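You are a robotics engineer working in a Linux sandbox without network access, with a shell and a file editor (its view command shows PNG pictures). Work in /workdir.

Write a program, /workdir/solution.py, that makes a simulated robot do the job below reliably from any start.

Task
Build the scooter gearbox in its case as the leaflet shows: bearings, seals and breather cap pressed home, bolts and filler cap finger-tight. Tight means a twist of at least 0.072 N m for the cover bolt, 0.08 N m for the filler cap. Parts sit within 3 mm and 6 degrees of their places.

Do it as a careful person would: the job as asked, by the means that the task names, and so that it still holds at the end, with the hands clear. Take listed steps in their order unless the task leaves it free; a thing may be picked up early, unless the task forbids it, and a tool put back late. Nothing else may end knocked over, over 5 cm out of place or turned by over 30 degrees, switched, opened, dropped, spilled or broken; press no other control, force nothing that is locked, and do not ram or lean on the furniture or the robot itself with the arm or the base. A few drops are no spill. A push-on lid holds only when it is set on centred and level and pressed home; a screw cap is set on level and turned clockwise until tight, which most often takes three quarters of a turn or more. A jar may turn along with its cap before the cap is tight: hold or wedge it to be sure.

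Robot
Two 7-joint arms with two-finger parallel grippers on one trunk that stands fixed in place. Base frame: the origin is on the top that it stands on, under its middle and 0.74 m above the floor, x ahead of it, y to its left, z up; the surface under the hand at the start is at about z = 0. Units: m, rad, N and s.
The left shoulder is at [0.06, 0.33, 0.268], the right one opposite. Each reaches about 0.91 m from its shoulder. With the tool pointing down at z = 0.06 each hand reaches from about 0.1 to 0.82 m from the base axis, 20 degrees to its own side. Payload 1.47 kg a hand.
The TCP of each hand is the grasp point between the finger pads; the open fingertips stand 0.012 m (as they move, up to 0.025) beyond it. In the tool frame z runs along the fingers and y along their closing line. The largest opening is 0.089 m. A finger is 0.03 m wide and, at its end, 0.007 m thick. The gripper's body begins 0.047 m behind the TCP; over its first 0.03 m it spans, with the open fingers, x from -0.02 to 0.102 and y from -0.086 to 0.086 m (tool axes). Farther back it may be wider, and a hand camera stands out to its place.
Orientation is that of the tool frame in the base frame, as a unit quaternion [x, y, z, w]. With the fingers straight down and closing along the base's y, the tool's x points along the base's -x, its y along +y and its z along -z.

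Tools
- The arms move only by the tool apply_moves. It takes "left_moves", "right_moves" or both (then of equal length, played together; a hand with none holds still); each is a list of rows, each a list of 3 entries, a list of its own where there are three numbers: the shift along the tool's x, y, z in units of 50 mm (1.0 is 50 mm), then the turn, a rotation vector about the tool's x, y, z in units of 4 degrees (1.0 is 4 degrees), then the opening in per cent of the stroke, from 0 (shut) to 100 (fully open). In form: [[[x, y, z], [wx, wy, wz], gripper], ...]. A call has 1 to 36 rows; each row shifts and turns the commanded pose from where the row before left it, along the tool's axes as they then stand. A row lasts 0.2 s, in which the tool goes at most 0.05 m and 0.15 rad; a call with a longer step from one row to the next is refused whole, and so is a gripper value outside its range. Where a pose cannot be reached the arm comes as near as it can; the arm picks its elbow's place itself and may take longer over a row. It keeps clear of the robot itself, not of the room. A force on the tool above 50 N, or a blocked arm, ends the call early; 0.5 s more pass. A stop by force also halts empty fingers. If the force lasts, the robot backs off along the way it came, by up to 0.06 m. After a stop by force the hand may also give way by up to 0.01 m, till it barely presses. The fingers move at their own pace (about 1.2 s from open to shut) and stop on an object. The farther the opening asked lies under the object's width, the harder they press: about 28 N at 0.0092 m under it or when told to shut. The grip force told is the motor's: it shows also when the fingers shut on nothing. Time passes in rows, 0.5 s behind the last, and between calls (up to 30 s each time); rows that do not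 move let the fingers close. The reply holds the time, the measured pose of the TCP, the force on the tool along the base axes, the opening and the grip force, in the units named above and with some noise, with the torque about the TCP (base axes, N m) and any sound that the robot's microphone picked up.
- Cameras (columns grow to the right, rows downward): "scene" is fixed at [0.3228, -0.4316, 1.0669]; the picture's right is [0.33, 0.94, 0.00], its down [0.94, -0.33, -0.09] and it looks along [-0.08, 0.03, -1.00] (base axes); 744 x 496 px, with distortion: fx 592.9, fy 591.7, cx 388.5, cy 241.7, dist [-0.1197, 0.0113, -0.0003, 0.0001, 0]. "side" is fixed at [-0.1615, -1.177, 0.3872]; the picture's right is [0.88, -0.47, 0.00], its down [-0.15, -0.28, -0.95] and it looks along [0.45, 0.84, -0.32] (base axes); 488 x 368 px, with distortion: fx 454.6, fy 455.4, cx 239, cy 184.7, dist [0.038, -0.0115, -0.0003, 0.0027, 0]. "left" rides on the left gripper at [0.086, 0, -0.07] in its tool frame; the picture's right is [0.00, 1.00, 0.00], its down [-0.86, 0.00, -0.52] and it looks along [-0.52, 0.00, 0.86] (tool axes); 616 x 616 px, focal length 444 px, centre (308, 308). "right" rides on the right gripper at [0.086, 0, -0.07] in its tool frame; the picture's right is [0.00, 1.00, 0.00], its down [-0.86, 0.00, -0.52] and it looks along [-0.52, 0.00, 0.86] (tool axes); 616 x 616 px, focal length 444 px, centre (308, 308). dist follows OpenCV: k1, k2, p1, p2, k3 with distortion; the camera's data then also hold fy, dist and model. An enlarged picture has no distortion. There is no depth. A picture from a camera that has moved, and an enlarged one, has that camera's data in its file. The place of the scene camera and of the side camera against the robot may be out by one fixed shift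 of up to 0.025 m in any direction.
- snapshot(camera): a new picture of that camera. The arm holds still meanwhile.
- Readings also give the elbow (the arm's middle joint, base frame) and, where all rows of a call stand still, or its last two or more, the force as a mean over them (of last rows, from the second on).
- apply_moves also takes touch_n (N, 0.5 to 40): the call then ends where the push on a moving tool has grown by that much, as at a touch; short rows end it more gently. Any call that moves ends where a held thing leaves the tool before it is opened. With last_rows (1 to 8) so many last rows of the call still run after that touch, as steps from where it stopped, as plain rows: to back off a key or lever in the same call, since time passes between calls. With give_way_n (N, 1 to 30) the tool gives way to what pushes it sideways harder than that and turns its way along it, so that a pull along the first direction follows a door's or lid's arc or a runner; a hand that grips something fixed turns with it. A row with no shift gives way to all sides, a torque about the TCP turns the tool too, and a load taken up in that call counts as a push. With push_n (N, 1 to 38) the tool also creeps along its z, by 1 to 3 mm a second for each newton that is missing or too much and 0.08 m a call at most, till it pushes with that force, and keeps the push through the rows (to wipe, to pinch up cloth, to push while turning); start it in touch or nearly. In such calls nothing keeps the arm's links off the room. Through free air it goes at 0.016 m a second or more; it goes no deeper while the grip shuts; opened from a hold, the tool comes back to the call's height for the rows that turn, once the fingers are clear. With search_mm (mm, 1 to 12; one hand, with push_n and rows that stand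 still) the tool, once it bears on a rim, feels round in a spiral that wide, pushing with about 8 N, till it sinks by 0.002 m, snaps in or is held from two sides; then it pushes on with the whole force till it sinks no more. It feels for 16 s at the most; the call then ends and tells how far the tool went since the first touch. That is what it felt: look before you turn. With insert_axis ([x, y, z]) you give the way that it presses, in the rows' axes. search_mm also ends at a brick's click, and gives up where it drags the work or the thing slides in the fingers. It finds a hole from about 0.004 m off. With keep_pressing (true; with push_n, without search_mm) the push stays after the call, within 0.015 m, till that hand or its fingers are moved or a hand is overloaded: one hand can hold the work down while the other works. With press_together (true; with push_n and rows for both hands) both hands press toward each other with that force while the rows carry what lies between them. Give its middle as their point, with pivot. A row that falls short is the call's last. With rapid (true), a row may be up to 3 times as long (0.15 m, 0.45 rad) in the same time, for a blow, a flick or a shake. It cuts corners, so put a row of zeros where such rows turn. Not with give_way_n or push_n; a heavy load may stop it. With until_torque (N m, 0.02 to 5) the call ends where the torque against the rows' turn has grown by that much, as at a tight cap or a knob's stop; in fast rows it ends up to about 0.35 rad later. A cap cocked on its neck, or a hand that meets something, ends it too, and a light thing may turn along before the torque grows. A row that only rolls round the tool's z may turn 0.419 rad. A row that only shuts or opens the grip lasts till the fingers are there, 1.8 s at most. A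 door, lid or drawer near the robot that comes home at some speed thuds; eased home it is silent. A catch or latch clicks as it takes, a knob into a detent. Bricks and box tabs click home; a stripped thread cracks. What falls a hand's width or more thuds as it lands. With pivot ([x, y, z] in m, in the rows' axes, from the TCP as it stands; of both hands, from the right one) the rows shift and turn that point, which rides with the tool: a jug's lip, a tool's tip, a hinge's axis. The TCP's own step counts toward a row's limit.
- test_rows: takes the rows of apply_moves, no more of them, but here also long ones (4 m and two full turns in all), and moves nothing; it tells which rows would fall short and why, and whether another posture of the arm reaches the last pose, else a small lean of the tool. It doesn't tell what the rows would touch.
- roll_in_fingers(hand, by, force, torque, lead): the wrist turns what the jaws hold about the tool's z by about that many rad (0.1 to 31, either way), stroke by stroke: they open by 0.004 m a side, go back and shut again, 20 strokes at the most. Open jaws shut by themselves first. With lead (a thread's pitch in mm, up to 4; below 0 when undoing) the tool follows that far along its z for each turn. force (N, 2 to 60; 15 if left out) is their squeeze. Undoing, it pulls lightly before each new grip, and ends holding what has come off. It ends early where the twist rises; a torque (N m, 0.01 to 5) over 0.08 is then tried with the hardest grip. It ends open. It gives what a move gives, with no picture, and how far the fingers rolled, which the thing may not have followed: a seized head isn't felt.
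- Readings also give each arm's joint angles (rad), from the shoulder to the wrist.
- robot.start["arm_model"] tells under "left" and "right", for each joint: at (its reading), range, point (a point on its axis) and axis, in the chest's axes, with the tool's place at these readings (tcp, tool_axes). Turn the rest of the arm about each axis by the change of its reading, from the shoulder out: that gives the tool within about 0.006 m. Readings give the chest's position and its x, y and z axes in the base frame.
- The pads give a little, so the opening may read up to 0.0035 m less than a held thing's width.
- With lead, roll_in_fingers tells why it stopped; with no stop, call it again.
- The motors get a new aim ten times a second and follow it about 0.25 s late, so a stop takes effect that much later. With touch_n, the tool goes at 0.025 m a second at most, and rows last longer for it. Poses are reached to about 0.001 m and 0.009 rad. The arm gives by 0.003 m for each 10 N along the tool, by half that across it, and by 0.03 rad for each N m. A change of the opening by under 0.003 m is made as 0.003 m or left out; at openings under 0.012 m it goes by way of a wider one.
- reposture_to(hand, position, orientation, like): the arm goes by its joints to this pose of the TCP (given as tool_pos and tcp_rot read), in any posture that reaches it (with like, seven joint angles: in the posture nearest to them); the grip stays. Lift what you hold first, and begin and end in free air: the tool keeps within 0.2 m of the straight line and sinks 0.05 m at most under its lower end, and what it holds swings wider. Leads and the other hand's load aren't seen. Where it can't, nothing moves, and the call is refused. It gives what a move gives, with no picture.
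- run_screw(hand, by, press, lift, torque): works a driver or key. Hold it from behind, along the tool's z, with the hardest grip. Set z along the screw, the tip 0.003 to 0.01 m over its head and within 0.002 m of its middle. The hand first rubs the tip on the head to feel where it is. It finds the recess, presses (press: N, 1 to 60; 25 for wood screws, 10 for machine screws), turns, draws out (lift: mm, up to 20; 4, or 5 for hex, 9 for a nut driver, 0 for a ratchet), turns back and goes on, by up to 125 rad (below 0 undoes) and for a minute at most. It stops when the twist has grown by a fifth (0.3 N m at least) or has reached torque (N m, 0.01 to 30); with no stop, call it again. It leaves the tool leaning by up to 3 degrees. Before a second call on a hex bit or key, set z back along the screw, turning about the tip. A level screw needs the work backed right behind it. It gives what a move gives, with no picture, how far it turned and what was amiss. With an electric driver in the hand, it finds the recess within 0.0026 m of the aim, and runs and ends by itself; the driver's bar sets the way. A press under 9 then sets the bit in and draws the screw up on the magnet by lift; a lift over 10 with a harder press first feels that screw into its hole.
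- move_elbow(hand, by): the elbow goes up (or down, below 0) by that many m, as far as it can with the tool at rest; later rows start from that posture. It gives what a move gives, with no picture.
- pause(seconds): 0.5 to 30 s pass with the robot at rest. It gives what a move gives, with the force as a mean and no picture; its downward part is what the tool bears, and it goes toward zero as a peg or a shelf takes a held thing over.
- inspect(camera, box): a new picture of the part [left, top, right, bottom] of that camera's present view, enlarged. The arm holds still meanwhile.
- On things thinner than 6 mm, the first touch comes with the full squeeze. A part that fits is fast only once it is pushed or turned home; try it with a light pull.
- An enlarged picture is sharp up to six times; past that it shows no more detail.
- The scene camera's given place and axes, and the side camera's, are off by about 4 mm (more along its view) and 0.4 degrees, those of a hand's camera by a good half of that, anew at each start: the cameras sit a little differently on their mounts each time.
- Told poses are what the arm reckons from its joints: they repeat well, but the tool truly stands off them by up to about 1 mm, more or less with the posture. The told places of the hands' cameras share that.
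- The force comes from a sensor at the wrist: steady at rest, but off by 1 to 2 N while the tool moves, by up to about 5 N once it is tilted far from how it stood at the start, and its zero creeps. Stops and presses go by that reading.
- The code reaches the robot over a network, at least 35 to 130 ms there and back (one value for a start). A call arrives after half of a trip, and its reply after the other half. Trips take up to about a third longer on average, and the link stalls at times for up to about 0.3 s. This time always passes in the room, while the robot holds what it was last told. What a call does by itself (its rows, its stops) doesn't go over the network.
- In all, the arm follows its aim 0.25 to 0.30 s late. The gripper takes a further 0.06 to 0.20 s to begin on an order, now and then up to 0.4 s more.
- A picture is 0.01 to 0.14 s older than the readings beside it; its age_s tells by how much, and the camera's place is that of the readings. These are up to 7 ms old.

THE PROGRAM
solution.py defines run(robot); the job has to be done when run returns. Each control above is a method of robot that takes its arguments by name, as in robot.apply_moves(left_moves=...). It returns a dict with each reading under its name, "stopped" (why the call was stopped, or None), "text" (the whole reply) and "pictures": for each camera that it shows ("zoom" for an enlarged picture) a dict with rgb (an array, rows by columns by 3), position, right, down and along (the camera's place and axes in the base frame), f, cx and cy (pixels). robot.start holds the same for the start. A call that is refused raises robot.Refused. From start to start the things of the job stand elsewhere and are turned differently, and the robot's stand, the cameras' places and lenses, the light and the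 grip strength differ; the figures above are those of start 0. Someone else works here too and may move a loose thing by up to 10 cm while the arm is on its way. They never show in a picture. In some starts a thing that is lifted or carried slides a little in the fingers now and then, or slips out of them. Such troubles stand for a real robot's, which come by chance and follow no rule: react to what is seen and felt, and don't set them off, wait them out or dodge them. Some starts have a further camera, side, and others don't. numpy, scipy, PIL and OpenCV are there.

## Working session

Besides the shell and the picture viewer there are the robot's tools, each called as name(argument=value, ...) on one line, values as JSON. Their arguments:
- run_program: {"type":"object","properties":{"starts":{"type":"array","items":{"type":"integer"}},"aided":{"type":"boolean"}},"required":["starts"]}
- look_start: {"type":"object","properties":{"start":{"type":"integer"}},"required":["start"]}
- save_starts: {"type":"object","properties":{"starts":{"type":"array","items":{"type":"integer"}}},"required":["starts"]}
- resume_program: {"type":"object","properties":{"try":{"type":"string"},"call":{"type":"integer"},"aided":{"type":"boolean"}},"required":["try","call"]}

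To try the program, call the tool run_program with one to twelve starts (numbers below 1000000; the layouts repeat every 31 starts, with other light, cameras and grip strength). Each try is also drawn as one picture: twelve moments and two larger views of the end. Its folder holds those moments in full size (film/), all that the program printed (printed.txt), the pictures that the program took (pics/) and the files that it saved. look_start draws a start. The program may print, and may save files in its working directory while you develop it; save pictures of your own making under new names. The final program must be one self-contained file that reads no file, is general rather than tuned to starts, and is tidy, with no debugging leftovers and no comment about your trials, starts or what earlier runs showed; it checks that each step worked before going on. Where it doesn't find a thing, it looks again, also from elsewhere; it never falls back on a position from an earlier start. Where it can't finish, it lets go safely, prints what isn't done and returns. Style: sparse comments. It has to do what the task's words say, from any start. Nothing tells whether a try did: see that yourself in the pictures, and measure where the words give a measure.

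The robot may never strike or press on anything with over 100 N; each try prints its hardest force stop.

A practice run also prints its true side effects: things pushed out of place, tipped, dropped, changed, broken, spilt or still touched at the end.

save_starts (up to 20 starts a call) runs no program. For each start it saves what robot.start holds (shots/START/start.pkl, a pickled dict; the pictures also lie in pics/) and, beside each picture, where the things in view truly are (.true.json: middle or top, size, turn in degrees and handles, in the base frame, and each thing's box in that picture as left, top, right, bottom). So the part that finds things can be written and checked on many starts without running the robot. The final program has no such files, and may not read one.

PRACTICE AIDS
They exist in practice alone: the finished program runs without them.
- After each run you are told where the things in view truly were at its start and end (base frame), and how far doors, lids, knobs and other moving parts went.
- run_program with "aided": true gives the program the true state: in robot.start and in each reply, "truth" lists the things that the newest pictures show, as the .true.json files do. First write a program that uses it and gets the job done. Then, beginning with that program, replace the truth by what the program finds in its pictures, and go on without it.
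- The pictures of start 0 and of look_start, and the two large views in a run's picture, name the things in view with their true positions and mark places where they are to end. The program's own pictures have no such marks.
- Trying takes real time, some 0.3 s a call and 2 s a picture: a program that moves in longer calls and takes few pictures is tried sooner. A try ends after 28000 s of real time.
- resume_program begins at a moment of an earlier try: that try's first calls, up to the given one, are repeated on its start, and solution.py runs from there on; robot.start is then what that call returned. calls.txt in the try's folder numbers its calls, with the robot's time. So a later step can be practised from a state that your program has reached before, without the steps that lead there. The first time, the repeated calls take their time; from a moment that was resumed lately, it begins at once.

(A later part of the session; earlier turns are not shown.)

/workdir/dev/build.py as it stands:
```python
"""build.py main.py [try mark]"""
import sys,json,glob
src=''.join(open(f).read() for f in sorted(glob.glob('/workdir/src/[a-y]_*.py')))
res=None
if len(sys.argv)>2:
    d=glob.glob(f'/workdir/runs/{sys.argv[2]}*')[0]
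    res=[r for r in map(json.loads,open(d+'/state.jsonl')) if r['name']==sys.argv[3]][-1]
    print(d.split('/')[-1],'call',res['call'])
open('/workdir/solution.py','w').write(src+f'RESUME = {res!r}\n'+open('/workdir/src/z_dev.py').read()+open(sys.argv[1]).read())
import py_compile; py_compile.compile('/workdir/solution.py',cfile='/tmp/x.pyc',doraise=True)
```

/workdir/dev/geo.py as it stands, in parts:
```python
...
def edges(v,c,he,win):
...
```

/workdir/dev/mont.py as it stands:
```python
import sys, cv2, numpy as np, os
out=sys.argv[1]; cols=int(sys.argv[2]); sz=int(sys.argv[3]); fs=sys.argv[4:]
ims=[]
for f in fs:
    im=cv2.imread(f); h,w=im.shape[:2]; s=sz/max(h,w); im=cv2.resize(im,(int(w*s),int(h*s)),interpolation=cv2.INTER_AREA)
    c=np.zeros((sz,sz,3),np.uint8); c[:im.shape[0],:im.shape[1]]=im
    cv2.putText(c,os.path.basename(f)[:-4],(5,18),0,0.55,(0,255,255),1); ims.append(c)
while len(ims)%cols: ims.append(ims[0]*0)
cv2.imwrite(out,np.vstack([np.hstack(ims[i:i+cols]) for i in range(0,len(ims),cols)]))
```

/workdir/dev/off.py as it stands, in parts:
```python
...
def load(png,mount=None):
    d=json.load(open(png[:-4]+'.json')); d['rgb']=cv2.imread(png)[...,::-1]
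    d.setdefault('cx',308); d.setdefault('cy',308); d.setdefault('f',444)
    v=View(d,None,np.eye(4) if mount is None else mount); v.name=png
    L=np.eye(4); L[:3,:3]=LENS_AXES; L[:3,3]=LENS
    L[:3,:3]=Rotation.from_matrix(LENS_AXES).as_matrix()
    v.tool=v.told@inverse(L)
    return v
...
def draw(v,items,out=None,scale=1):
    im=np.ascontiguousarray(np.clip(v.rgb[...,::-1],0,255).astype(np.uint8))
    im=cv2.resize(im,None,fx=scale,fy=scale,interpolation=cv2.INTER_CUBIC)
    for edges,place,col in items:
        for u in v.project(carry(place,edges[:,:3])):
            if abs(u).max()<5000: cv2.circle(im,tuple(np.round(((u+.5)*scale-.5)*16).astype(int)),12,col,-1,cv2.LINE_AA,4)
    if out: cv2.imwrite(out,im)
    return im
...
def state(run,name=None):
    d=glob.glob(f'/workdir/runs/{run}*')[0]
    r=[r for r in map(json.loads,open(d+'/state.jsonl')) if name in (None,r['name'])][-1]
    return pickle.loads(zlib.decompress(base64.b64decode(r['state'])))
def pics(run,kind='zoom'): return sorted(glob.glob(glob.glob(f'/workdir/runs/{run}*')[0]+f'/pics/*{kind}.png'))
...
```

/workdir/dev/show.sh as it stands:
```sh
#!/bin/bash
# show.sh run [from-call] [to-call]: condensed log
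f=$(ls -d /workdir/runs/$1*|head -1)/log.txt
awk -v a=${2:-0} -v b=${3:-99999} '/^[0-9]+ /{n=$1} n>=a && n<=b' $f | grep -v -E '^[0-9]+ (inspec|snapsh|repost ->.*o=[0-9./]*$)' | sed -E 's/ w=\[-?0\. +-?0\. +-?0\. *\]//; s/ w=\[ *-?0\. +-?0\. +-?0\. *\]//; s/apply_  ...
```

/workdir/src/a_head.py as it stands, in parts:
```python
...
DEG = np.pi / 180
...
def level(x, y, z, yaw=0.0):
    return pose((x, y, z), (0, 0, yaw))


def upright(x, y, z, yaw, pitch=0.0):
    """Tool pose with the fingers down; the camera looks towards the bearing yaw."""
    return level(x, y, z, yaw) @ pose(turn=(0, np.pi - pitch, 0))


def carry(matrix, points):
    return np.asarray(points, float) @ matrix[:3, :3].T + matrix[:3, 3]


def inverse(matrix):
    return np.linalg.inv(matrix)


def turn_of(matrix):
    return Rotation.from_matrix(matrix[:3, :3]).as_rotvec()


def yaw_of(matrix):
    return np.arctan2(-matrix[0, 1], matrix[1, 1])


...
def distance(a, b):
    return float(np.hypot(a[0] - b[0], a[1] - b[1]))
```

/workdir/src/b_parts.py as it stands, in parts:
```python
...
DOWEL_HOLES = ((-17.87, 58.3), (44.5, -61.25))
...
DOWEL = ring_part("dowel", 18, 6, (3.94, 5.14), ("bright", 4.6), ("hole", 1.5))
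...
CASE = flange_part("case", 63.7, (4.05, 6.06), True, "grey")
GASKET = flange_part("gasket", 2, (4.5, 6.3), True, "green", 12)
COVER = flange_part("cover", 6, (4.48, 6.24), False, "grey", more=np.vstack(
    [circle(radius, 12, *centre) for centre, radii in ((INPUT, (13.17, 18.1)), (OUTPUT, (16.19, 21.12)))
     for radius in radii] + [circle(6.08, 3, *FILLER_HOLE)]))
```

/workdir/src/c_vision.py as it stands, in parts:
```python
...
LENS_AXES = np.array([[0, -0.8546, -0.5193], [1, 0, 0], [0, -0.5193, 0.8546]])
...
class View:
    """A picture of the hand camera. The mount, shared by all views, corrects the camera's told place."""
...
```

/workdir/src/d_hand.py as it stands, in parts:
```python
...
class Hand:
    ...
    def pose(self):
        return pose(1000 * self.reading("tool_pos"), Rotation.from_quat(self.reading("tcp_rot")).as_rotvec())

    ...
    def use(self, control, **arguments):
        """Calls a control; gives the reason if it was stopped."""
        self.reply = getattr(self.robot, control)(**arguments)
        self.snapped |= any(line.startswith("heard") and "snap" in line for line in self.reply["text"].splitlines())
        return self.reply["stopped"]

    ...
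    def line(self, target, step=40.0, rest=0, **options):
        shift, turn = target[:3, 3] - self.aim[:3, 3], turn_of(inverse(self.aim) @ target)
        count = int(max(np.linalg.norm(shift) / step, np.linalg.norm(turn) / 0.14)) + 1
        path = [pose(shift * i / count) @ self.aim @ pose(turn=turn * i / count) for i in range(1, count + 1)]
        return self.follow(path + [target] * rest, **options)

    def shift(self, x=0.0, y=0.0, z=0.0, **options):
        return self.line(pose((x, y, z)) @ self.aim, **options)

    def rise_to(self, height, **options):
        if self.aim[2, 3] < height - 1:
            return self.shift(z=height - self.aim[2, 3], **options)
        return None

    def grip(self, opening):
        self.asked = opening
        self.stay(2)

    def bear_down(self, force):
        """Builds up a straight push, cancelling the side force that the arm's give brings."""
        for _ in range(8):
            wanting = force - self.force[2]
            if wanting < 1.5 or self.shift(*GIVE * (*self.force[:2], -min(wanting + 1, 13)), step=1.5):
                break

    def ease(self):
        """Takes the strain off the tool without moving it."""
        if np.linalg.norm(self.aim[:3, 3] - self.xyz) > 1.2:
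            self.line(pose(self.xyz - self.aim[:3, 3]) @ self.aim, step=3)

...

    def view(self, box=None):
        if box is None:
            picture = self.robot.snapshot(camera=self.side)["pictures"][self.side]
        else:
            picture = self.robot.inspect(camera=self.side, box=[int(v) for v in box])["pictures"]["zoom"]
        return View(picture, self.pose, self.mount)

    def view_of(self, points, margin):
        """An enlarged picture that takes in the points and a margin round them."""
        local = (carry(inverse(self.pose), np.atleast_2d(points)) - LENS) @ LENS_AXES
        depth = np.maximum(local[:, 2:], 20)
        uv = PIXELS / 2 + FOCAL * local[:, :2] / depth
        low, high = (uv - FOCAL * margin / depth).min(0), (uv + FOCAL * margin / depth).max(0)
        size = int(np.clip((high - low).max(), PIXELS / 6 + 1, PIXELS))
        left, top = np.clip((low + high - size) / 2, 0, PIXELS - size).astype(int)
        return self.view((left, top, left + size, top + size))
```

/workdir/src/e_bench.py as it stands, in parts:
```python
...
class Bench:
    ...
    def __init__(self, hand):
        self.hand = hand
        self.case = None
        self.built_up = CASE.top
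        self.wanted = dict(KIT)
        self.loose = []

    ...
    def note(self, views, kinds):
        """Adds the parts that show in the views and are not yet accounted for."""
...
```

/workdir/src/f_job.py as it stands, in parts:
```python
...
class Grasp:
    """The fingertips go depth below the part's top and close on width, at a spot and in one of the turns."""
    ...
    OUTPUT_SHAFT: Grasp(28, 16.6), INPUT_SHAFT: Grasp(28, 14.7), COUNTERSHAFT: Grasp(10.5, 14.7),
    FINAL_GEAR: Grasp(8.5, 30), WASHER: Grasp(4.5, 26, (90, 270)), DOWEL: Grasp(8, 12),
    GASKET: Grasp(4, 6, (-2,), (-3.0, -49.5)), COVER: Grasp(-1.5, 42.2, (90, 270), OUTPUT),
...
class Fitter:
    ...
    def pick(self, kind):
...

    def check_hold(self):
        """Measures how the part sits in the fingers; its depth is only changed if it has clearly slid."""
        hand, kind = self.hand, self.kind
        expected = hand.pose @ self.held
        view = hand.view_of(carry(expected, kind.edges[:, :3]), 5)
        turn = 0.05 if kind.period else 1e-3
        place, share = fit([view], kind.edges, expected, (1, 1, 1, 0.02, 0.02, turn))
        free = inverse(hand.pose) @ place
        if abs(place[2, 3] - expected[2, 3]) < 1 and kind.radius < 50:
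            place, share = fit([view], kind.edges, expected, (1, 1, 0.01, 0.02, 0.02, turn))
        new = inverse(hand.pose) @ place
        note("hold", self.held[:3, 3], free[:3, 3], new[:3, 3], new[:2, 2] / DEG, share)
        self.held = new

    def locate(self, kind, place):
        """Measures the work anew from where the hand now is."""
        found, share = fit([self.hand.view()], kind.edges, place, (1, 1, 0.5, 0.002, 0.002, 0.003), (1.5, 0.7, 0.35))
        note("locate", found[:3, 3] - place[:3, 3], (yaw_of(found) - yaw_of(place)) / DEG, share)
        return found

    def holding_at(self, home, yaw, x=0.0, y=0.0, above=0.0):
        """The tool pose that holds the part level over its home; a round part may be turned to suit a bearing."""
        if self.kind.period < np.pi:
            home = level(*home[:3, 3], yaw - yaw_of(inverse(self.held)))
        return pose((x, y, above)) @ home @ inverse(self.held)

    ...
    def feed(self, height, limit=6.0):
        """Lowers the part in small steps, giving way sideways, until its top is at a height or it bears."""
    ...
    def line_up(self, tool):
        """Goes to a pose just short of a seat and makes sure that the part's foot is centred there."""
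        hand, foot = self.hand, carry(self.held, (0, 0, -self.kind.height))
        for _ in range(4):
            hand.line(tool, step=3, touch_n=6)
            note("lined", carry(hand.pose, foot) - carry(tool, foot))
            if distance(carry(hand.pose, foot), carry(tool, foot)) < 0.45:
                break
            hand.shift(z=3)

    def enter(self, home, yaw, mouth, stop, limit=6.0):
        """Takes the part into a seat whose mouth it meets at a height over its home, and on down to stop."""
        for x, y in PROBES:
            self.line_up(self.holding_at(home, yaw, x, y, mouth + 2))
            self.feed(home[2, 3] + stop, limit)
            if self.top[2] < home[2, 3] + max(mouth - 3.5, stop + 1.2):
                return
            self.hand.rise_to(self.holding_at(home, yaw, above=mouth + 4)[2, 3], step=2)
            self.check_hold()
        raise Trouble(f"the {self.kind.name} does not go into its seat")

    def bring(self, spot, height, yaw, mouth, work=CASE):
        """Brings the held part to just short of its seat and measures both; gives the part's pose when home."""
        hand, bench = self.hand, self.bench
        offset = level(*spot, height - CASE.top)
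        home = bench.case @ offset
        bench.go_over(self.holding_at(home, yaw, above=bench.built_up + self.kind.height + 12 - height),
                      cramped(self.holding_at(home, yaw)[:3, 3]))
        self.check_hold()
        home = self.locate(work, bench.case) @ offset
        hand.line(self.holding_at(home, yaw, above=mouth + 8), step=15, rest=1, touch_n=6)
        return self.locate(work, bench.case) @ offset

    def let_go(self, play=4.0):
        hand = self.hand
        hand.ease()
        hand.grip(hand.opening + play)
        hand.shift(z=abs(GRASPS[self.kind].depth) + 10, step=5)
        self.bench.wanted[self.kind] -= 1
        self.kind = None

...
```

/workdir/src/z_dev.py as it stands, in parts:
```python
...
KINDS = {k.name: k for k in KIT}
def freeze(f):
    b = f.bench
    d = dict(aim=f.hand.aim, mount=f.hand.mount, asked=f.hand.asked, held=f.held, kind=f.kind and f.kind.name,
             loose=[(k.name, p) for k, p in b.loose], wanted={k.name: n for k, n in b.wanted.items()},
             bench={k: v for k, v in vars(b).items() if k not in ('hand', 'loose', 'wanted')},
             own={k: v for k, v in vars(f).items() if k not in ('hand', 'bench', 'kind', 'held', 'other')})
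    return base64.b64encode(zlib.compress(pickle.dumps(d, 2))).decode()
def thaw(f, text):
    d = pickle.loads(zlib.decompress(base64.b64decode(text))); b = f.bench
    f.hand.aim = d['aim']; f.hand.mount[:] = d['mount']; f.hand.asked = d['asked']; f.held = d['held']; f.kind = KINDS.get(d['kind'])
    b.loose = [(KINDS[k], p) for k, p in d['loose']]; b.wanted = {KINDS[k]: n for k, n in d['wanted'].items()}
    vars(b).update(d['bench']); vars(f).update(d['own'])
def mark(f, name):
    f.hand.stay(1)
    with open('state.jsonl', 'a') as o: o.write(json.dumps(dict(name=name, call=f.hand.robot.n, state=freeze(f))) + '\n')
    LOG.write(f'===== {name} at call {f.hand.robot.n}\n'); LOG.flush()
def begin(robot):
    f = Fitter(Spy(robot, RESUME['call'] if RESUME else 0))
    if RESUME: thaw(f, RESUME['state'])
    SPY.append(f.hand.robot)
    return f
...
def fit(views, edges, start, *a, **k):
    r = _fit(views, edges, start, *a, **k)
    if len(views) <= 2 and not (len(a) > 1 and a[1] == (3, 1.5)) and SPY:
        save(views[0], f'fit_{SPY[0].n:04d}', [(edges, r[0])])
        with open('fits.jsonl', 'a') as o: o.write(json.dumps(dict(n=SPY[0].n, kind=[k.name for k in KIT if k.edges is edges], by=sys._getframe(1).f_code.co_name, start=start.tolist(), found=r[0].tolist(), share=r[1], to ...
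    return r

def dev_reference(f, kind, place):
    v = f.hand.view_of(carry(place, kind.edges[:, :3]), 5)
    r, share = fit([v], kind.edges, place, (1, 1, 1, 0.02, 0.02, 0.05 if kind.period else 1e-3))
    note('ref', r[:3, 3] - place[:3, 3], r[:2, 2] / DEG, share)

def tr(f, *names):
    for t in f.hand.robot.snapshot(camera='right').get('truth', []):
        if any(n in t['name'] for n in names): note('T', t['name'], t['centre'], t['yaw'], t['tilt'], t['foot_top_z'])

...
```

```bash
cd /workdir && W=150 dev/show.sh 019 585 610; ls runs/019_start0 | tr '\n' ' '; cd runs/019_start0; python ../../dev/mont.py /tmp/m.jpg 3 500 fit_0586.jpg fit_0587.jpg fit_0589.jpg fit_063*.jpg gasket_held.jpg
```

```text
585 r1 d=[11.4 25.2 -0.1] g=0.0 -> t=680 p=[ 178.7 -474.6 240. ] yaw=14.9 tilt=[0.6 0.1] F=[-0.5 -0.1 0.4] T=[ 0.01 -0.09 -0.01] o=12.0/28 q=[ 0.19 -0
586 r4 d=[ 0.6 0. 81.4] g=0.0 -> t=682 p=[ 178.7 -474.9 159.1] yaw=14.9 tilt=[0.6 0.1] F=[-0.8 0.2 0.2] T=[-0.04 -0.14 -0.01] o=12.0/28 q=[ 0.2 -0.59 
 hold [-0.07 -0.08 16.79] [ 0. 0.02 17.01] [ 0.21 0.02 16.79] [-0.19 -0.32] 1.00
 locate [ 0.6 -0.38 0.51] 0.02 0.74
589 r5 d=[-0.5 -0.4 51.5] w=[ 0.3 0.3 -0. ] g=0.0 touch_n=6 -> t=685 p=[ 179.4 -475.3 107.1] yaw=14.9 tilt=[ 0.4 -0.4] F=[-0.5 -0.3 0.1] T=[ 0.04 -0.1
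 locate [ 0.19 -0.08 0.82] 0.07 0.59
591 r2 d=[0.3 0.4 5.9] g=0.0 touch_n=6 -> t=686 p=[ 179.6 -475.4 101.3] yaw=14.9 tilt=[ 0.4 -0.4] F=[-0.6 -0.2 -0.1] T=[ 0.01 -0.1 -0.02] o=12.0/28 q=
 lined [ 0.48 -0.42 0.07]
592 r1 d=[-0. -0. -3.] g=0.0 -> t=687 p=[ 179.3 -475. 104.6] yaw=14.9 tilt=[ 0.4 -0.4] F=[-0.7 -0.2 0.3] T=[ 0.01 -0.12 -0.02] o=12.0/28 q=[ 0.26 -0.4
593 r2 d=[0. 0. 3.] g=0.0 touch_n=6 -> t=688 p=[ 179.1 -475.3 101.4] yaw=14.9 tilt=[ 0.4 -0.4] F=[-0.6 0. 0.4] T=[-0.01 -0.1 -0.02] o=12.0/28 q=[ 0.26
 lined [-0.02 -0.32 0.17]
594 r1 d=[0. 0. 1.3] g=0.0 -> t=689 p=[ 179. -474.9 100.4] yaw=14.9 tilt=[ 0.4 -0.4] F=[-0.5 -0.2 0.1] T=[ 0.02 -0.1 -0.02] o=12.0/28 q=[ 0.26 -0.44 -
595 r1 d=[0. 0. 1.3] g=0.0 -> t=690 p=[ 179.3 -475.3 99.1] yaw=14.9 tilt=[ 0.4 -0.4] F=[-0.8 -0.1 1. ] T=[ 0.02 -0.09 0. ] o=12.0/27 q=[ 0.27 -0.44 -0
596 r1 d=[0. 0. 1.3] g=0.0 -> t=691 p=[ 179.3 -475.4 99.1] yaw=14.9 tilt=[ 0.4 -0.4] F=[-1.2 0.5 3.2] T=[ 0. -0.11 -0.01] o=12.0/28 q=[ 0.27 -0.44 -0.
597 r1 d=[0. 0. 1.3] g=0.0 -> t=692 p=[ 179.3 -475.4 99.1] yaw=14.9 tilt=[ 0.4 -0.4] F=[-2. 1.5 9.4] T=[ 0.02 -0.07 -0.01] o=12.0/28 q=[ 0.27 -0.44 -0
598 r1 d=[0.2 0.4 1.3] g=0.0 -> t=692 p=[ 179.4 -475.5 99.1] yaw=14.9 tilt=[ 0.4 -0.4] F=[-2.6 1.9 12.7] T=[ 0.04 -0.07 -0.01] o=12.0/28 q=[ 0.27 -0.4
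 fed 9.31 [-2. 1.9 12.3]
600 r2 d=[-0.3 -0.8 -4.4] g=0.0 -> t=693 p=[ 179.5 -475.5 99.1] yaw=14.9 tilt=[ 0.4 -0.4] F=[-0.7 -0.6 0.4] T=[ 0.06 -0.14 -0.01] o=12.0/28 q=[ 0.27 -
601 r2 d=[0. 0. 0.] g=18.0 -> t=695 p=[ 179.4 -475.5 99.1] yaw=14.9 tilt=[ 0.4 -0.4] F=[-0.8 0.1 0.2] T=[ 0.02 -0.1 -0.01] o=17.7/1 q=[ 0.27 -0.44 -0.
602 r4 d=[ -0.1 -0.1 -18. ] g=18.0 -> t=696 p=[ 179.3 -475.5 117.7] yaw=15.1 tilt=[ 0.5 -0.4] F=[-0.4 0.1 0. ] T=[-0.02 -0.07 -0.01] o=17.7/0 q=[ 0.24
603 r2 d=[0. 0. 0.] g=0.0 -> t=698 p=[ 179.3 -475.5 117.6] yaw=15.1 tilt=[ 0.5 -0.4] F=[-0.6 -0.1 0.5] T=[ 0.01 -0.09 -0.01] o=0.0/23 q=[ 0.24 -0.5 -0
604 r12 d=[ 0.3 0.4 17.9] w=[-0.3 0.2 0. ] g=0.0 touch_n=4 -> t=700 p=[ 179.6 -475.7 104.5] yaw=15.1 tilt=[-0.1 -0.2] F=[-0.4 0. 1.2] T=[-0.02 -0.04 -
605 r2 d=[0.1 0. 2.9] g=0.0 -> t=701 p=[ 179.7 -476.3 104.1] yaw=14.9 tilt=[-0.1 -0.4] F=[-2.1 -0.3 8.8] T=[ 0.01 -0.05 -0.01] o=0.0/23 q=[ 0.27 -0.44
 press 79.90 [-2.1 -0.3 8.8]
607 r2 d=[0.3 0. 2.2] g=0.0 -> t=702 p=[ 179.8 -476.3 104. ] yaw=14.9 tilt=[-0.1 -0.4] F=[-2.1 -1. 14.3] T=[ 0. 0.02 -0.02] o=0.0/22 q=[ 0.27 -0.44 -0
 press 79.80 [-2.1 -1. 14.3]
609 r2 d=[ 0.3 -0.1 2. ] g=0.0 -> t=704 p=[ 179.8 -476.3 103.9] yaw=14.9 tilt=[-0.2 -0.4] F=[-3.3 -0.1 20.3] T=[ 0.03 0.01 -0.03] o=0.0/22 q=[ 0.27 -0
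 press 79.70 [-3.3 -0.1 20.3]
calls.txt err.txt film film.png fit_0518.jpg fit_0564.jpg fit_0567.jpg fit_0587.jpg fit_0588.jpg fit_0590.jpg fit_0630.jpg fit_0633.jpg fits.jsonl gasket_held.jpg log.txt pics printed.txt solution.py state.jsonl [ WARN:0@0.007] global loadsave.cpp:275 findDecoder imread_('fit_0586.jpg'): can't open/read file: check file path/integrity
Traceback (most recent call last):
  File "/workdir/runs/019_start0/../../dev/mont.py", line 5, in <module>
    im=cv2.imread(f); h,w=im.shape[:2]; s=sz/max(h,w); im=cv2.resize(im,(int(w*s),int(h*s)),interpolation=cv2.INTER_AREA)
                          ^^^^^^^^
AttributeError: 'NoneType' object has no attribute 'shape'
```

View /tmp/m.jpg

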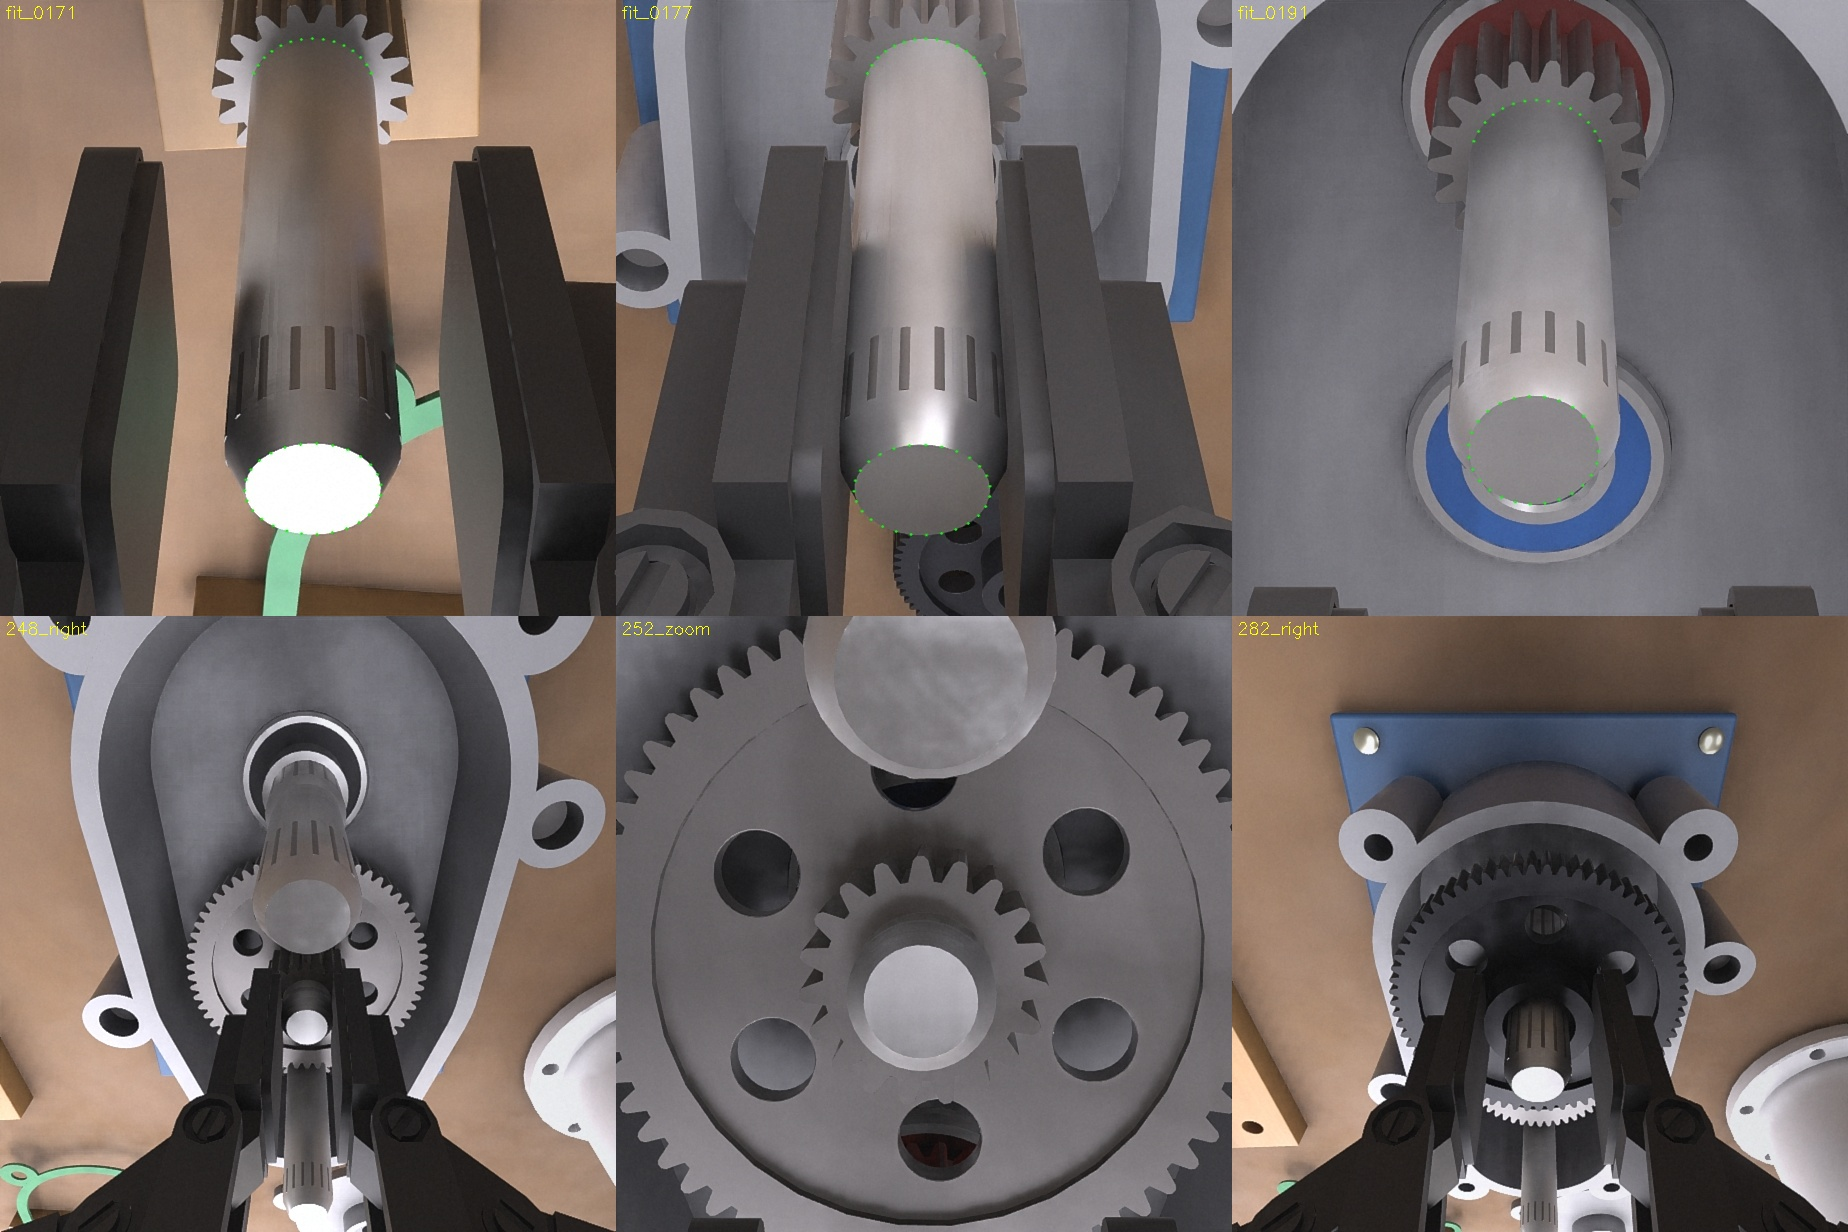

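```bash
cd /workdir/runs/019_start0 && python ../../dev/mont.py /tmp/m19.jpg 3 520 fit_0587.jpg fit_0588.jpg fit_0590.jpg fit_0630.jpg fit_0633.jpg gasket_held.jpg && ls -la /tmp/m19.jpg; ls pics | tail -30 | tr '\n' ' '
```

```text
-rw-r--r-- 1 agent agent 404150 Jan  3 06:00 /tmp/m19.jpg
650_right.json 650_right.png 657_right.json 657_right.png 659_right.json 659_right.png 661_right.json 661_right.png 663_right.json 663_right.png 665_right.json 665_right.png 667_right.json 667_right.png 670_right.json 670_right.png 671_right.json 671_right.png 673_right.json 673_right.png 682_zoom.json 682_zoom.png 685_zoom.json 685_zoom.png 690_right.json 690_right.png 691_right.json 691_right.png 692_scene.json 692_scene.png 
```

View /tmp/m19.jpg

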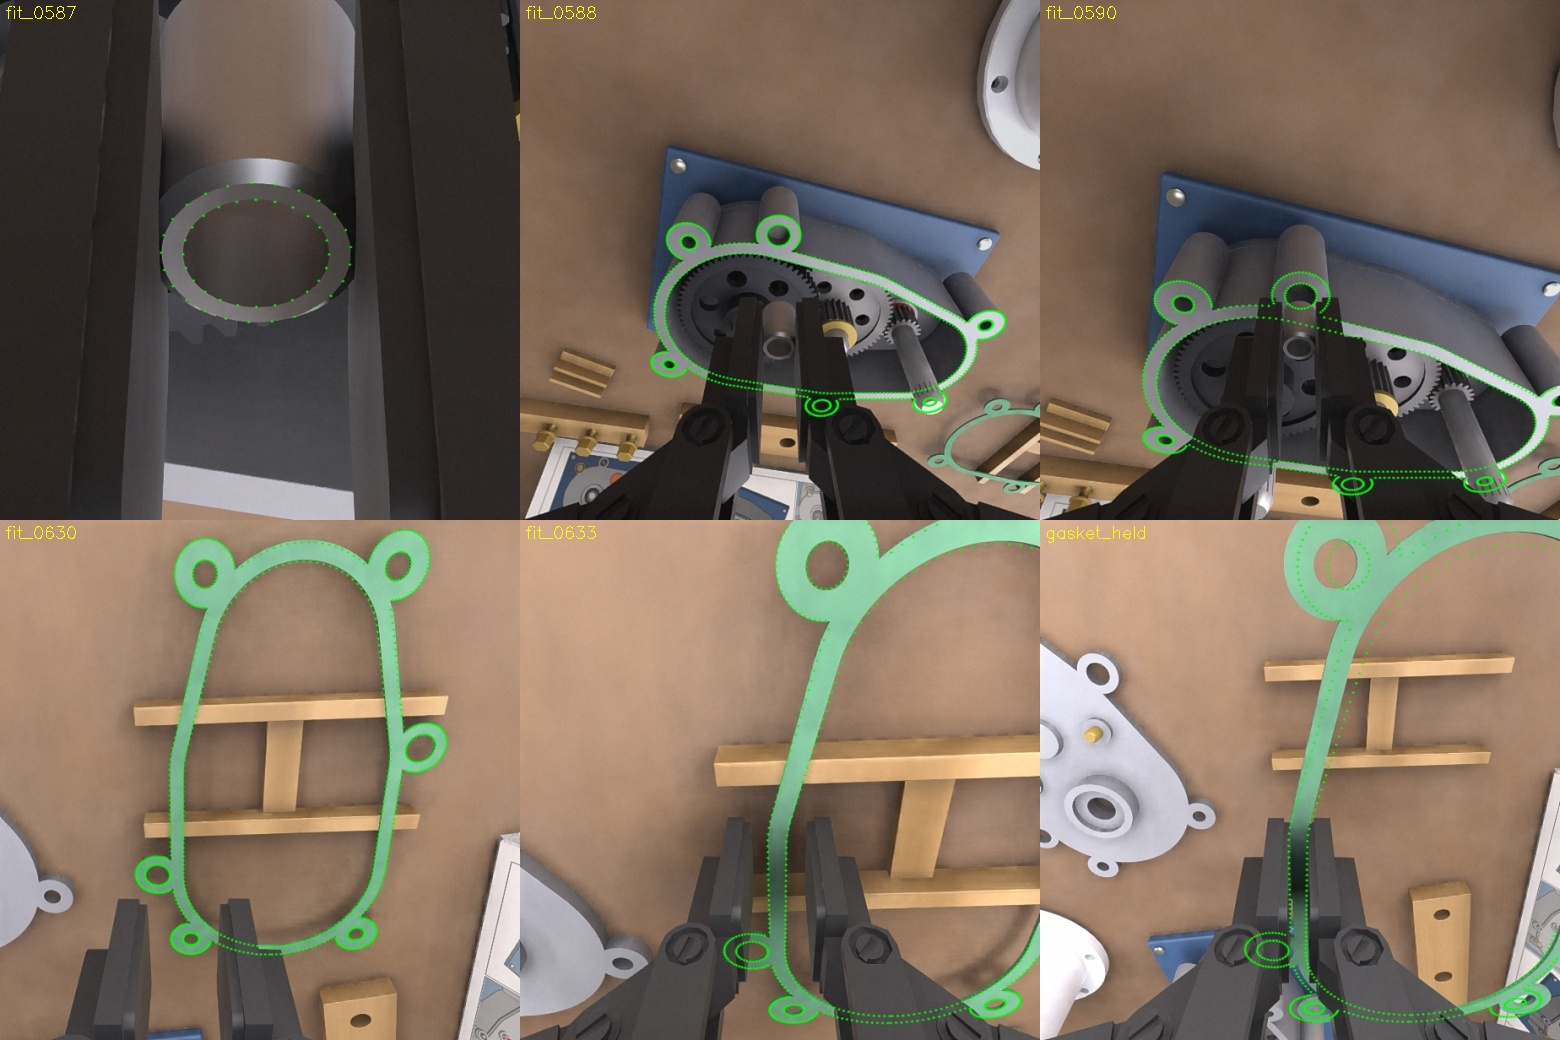

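```bash
cd /workdir && cat > /tmp/d.py <<'E'
exec(open('/workdir/dev/off.py').read())
st=state('019','dowel 2'); mount=st['mount']; case=st['bench']['case']
print(mount[:3,3], turn_of(mount)/DEG, case[:3,3], yaw_of(case)/DEG)
fits=[json.loads(l) for l in open('runs/019_start0/fits.jsonl')]
for p in pics('019','right'):
    v=load(p,mount)
    if abs(v.tool[0,3]-179)<3 and 98<v.tool[2,3]<100 or abs(v.tool[0,3]-297.7)<3 and 94<v.tool[2,3]<97:
        c,sh=fit([v],CASE.edges,case,(1,1,1,.004,.004,.004),(1.5,.7,.35))
        hole=carry(c,(*DOWEL_HOLES[int(v.tool[0,3]<200)],0))
        out=[]
        for z in (16.3,16.8,17.3):
            d,s2=fit([v],DOWEL.edges,level(*carry(v.tool,(0,0,z))),(1,1,.01,.01,.01,.001))
            out.append(d[:3,3]-hole)
        print(p[-14:],v.tool[:3,3],'case',c[:3,3],turn_of(inverse(level(0,0,0,yaw_of(c)))@c)/DEG,sh,'hole',hole,*out)
        im=draw(v,[(CASE.edges,c,(0,255,0)),(DOWEL.edges,d,(0,0,255))],scale=4)[1100:1800,900:1600]
        cv2.imwrite(f'/tmp/dw{int(v.tool[0,3]<200)}_{p[-13:-10]}.jpg',im)
E
python /tmp/d.py; python dev/mont.py /tmp/m19.jpg 2 700 /tmp/dw0*.jpg /tmp/dw1*.jpg
```

```text
[ 0.51  0.41 -3.16] [0.28 0.06 0.03] [ 240.15 -430.62   63.7 ] -90.1036083545499
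/577_right.png [ 297.23 -412.78   94.75] case [ 239.6  -430.71   63.19] [0.07 0.09 0.  ] 0.5572625698324022 hole [ 297.95 -413.     63.29] [-0.96  0.16 15.15] [-0.01 -0.02 14.65] [-0.49 -0.13 14.15]
/601_right.png [ 297.35 -412.9    96.96] case [ 239.67 -430.64   63.17] [0.06 0.13 0.  ] 0.5544692737430168 hole [ 298.03 -412.95   63.27] [-0.45 -0.42 17.39] [-0.79 -0.51 16.89] [ 0.17 -0.43 16.39]
/650_right.png [ 180.28 -475.64   98.72] case [ 239.9  -430.76   64.4 ] [-0.03  0.07 -0.  ] 0.5529061102831595 hole [ 178.59 -475.17   64.38] [ 1.44 -0.43 18.04] [ 1.91 -0.32 17.54] [ 2.37 -0.2  17.04]
```

View /tmp/m19.jpg

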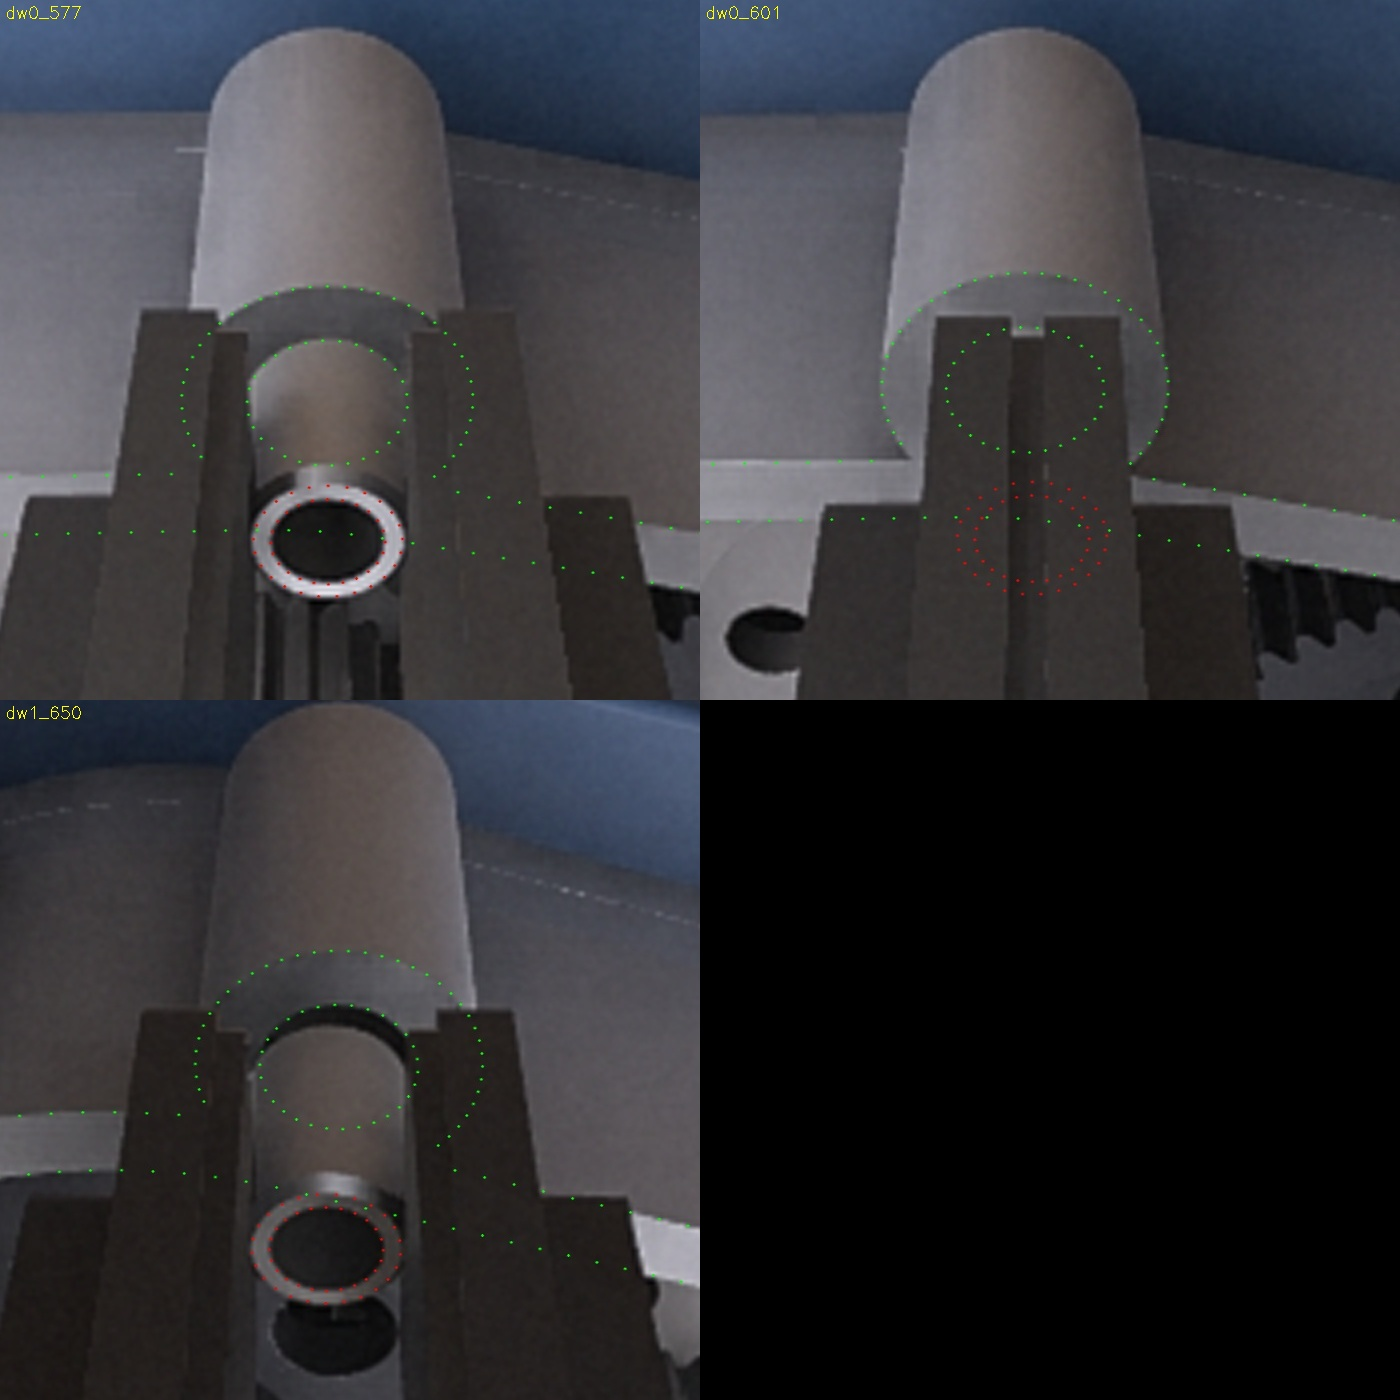

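```bash
cd /workdir && cat > /tmp/d.py <<'E'
exec(open('/workdir/dev/off.py').read())
np.set_printoptions(precision=3,suppress=True,linewidth=200)
st=state('019','dowel 2'); mount=st['mount']; case=st['bench']['case']
import glob
L=[]
for f in glob.glob('runs/015_start*/fits.jsonl')+['runs/019_start0/fits.jsonl']:
    R=[json.loads(l) for l in open(f)]
    l=np.array([np.r_[(inverse(np.array(r['tool']))@np.array(r['told']))[:3,3],turn_of(inverse(np.array(r['tool']))@np.array(r['told'])@inverse(pose(turn=Rotation.from_matrix(LENS_AXES).as_rotvec())))/DEG] for r in R if r['by']=='locate'])
    print(f,len(l),l.mean(0),l.std(0))
for r in R:
    if r['n'] in (564,567,587,588,590):
        T,C,F=np.array(r['tool']),np.array(r['told']),np.array(r['found'])
        print(r['n'],r['by'],'tool',T[:3,3],'lens',(inverse(T)@C)[:3,3],'in cam',(inverse(C@mount)@F)[:3,3],'found',F[:3,3], carry(F,(*DOWEL_HOLES[1],0)) if r['by']=='locate' else '')
print(open('runs/019_start0/pics/650_right.json').read())
for p in pics('019','right')+pics('019'):
    if 630<int(p.split('/')[-1][:3])<651:
        v=load(p,mount)
        d,s2=fit([v],DOWEL.edges,level(*carry(v.tool,(0,0,16.4))),(1,1,.01,.01,.01,.001))
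        c=(inverse(v.camera)@d)[:3,3]
        print(p[-14:],v.tool[:3,3],c,c*124/c[2],s2)
E
python /tmp/d.py
```

```text
runs/015_start0/fits.jsonl 18 [ 85.3    -0.387 -69.678   0.049   0.145   0.087] [0.213 0.171 0.194 0.142 0.08  0.029]
runs/015_start5/fits.jsonl 0 nan nan
runs/015_start9/fits.jsonl 14 [ 85.301  -0.302 -69.79   -0.02    0.134  -0.02 ] [0.169 0.168 0.22  0.042 0.047 0.035]
runs/019_start0/fits.jsonl 3 [ 85.158  -0.508 -69.799  -0.001   0.115   0.046] [0.221 0.081 0.251 0.032 0.189 0.021]
564 look_closely tool [ 204.6 -604.4   88. ] lens [ 84.974  -0.106 -69.032] in cam [  1.347   2.127 166.805] found [ 202.723 -603.853   17.908] 
567 dev_reference tool [ 202.7 -604.    34.7] lens [ 85.446  -0.527 -69.533] in cam [  0.287  28.529 121.488] found [ 202.649 -603.941   17.452] 
587 check_hold tool [ 178.7 -474.9  159.1] lens [ 85.769  -0.195 -69.354] in cam [ -0.347  28.56  121.388] found [ 178.862 -474.856  142.091] 
587 check_hold tool [ 178.7 -474.9  159.1] lens [ 85.769  -0.195 -69.354] in cam [ -0.347  28.492 121.09 ] found [ 178.655 -474.911  142.309] 
588 locate tool [ 178.7 -474.9  159.1] lens [ 85.433  -0.492 -69.45 ] in cam [ 26.465  47.95  224.871] found [ 240.75  -431.006   64.213] [ 179.438 -475.419   64.032]
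590 locate tool [ 179.4 -475.3  107.1] lens [ 84.892  -0.417 -69.917] in cam [ 27.495  74.435 179.617] found [ 240.346 -430.706   64.515] [ 179.068 -475.168   64.441]
{"position": [0.0967, -0.4973, 0.1683], "right": [-0.257, 0.9664, -0.0079], "down": [0.8223, 0.223, 0.5234], "along": [0.5076, 0.1281, -0.852], "f": 443.6, "cx": 308.0, "cy": 308.0, "age_s": 0.118}
/639_right.png [ 179.435 -475.292  158.602] [ -0.342  28.573 121.383] [ -0.349  29.189 124.   ] 0.8775510204081632
/641_right.png [ 180.582 -475.401  107.036] [ -0.373  28.562 121.377] [ -0.381  29.179 124.   ] 0.9183673469387755
/650_right.png [ 180.281 -475.637   98.723] [ -0.385  28.615 121.409] [ -0.393  29.225 124.   ] 0.8979591836734694
s/638_zoom.png [ 179.027 -475.067  158.501] [ -0.347  28.561 121.376] [ -0.355  29.179 124.   ] 0.9795918367346939/tmp/d.py:9: RuntimeWarning: Mean of empty slice.
  print(f,len(l),l.mean(0),l.std(0))
numpy/_core/_methods.py:144: RuntimeWarning: invalid value encountered in scalar divide
  ret = ret.dtype.type(ret / rcount)
numpy/_core/_methods.py:222: RuntimeWarning: Degrees of freedom <= 0 for slice
  ret = _var(a, axis=axis, dtype=dtype, out=out, ddof=ddof,
numpy/_core/_methods.py:180: RuntimeWarning: invalid value encountered in divide
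  arrmean = um.true_divide(arrmean, div, out=arrmean,
numpy/_core/_methods.py:214: RuntimeWarning: invalid value encountered in scalar divide
  ret = ret.dtype.type(ret / rcount)
```

```bash
cd /workdir && python - <<'E'
s=open('src/d_hand.py').read()
a=s.index('    def view(self, box=None)'); b=s.index('    def view_of(')
new='''    def view(self, box=None):
        if box is None:
            self.use("snapshot", camera=self.side)
        else:
            self.use("inspect", camera=self.side, box=[int(v) for v in box])
        return View(self.reply["pictures"][self.side if box is None else "zoom"], self.pose, self.mount)

'''
s=s[:a]+new+s[b:]
open('src/d_hand.py','w').write(s)

s=open('src/f_job.py').read()
s=s.replace("DOWEL: Grasp(8, 12)","DOWEL: Grasp(12.5, 12)")
a=s.index('    def check_hold('); b=s.index('    def holding_at(')
new='''    def check_hold(self):
        """Measures how the part sits in the fingers; its depth is only changed if it has clearly slid."""
        hand, kind = self.hand, self.kind
        view = hand.view_of(carry(hand.pose @ self.held, kind.edges[:, :3]), 5)
        expected = hand.pose @ self.held
        turn = 0.05 if kind.period else 1e-3
        place, share = fit([view], kind.edges, expected, (1, 1, 1, 0.02, 0.02, turn), (4, 2, 1, 0.5, 0.25)[2 * (kind.radius < 50):])
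        free = inverse(hand.pose) @ place
        if abs(place[2, 3] - expected[2, 3]) < 1 and kind.radius < 50:
            place, share = fit([view], kind.edges, expected, (1, 1, 0.01, 0.02, 0.02, turn))
        new = inverse(hand.pose) @ place
        note("hold", self.held[:3, 3], free[:3, 3], new[:3, 3], new[:2, 2] / DEG, share, (inverse(hand.pose) @ view.told)[:3, 3])
        self.held = new

    def locate(self):
        """Measures the case anew from where the hand now is, by its uppermost layer."""
        kind, height = self.bench.layer
        place = self.bench.case @ level(0, 0, height - CASE.top)
        found, share = fit([self.hand.view()], kind.edges, place, (1, 1, 0.5, 0.002, 0.002, 0.003), (1.5, 0.7, 0.35))
        note("locate", found[:3, 3] - place[:3, 3], (yaw_of(found) - yaw_of(place)) / DEG, share)
        return found @ level(0, 0, CASE.top - height)

'''
s=s[:a]+new+s[b:]
s=s.replace("def enter(self, home, yaw, mouth, stop, limit=6.0):","def enter(self, home, yaw, mouth, stop, limit=6.0, bite=3.5):").replace("max(mouth - 3.5, stop + 1.2)","max(mouth - bite, stop + 1.2)")
s=s.replace("def bring(self, spot, height, yaw, mouth, work=CASE):","def bring(self, spot, height, yaw, mouth):").replace("self.locate(work, bench.case)","self.locate()")
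s=s.replace("if distance(carry(hand.pose, foot), carry(tool, foot)) < 0.45:","if distance(carry(hand.pose, foot), carry(tool, foot)) < 0.4:")
s=s.replace("above=mouth + 8), step=15","above=mouth + 5), step=15")
open('src/f_job.py','w').write(s)
s=open('src/e_bench.py').read()
s=s.replace("        self.built_up = CASE.top\n","        self.layer = (CASE, CASE.top)\n        self.built_up = CASE.top\n")
open('src/e_bench.py','w').write(s)
s=open('src/z_dev.py').read()
s=s.replace("""    return base64.b64encode(zlib""","""    d['bench']['layer'] = (b.layer[0].name, b.layer[1])
    return base64.b64encode(zlib""")
s=s.replace("    vars(b).update(d['bench']); vars(f).update(d['own'])\n","    vars(b).update(d['bench']); vars(f).update(d['own'])\n    b.layer = (KINDS.get(b.layer[0], b.layer[0]), b.layer[1])\n")
s=s.replace("""    r, share = fit([v], kind.edges, place, (1, 1, 1, 0.02""","""    r, share = fit([v], kind.edges, place, (1, 1, 1, 0.02""")
open('src/z_dev.py','w').write(s)
E
cat > dev/m5.py <<'E'
def run(robot):
    f = begin(robot); hand, bench = f.hand, f.bench
    f.pick(DOWEL)
    yaw = yaw_of(bench.case) + 105 * DEG
    home = f.bring(DOWEL_HOLES[1], 73.6, yaw, 8)
    f.enter(home, yaw, 8, 4.5, 8, 1.0)
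    tr(f, 'dowel')
    f.let_go(6)
    hand.grip(0)
    hand.line(upright(*home[:2, 3], 73 + 24.2 + 2, yaw), step=1.5, touch_n=4)
    for force in (20, 30, 40):
        hand.bear_down(force)
        note('press', hand.tips, hand.force)
    hand.ease()
    hand.shift(z=40, step=5)
    tr(f, 'dowel')
    mark(f, 'dowel 2')
    f.pick(GASKET)
    yaw = yaw_of(bench.case)
    home = f.bring((0, 0), 65.7, yaw, 8)
    mark(f, 'gasket above')
    f.check_hold()
    f.enter(home, yaw, 10, 3, 2)
    tr(f, 'gasket')
    f.let_go(6)
    hand.rise_to(150)
    tr(f, 'gasket')
    bench.layer = (GASKET, 65.7)
    f.locate()
    mark(f, 'gasket')
    f.pick(COVER)
    home = f.bring((0, 0), 71.7, yaw, 46.3)
    mark(f, 'cover above')
    f.check_hold()
    f.enter(home, yaw, 46.3, 37)
    tr(f, 'cover')
    f.enter(home, yaw, 34.3, 11)
    tr(f, 'cover')
    mark(f, 'cover low')
    f.feed(70, 10)
    tr(f, 'cover')
    f.let_go(6)
    hand.rise_to(150)
    tr(f, 'cover')
    bench.layer = (COVER, 71.7)
    f.locate()
    mark(f, 'cover')
E
python dev/build.py dev/m5.py 019_start0 'dowel 1'
```

```text
019_start0 call 560
```

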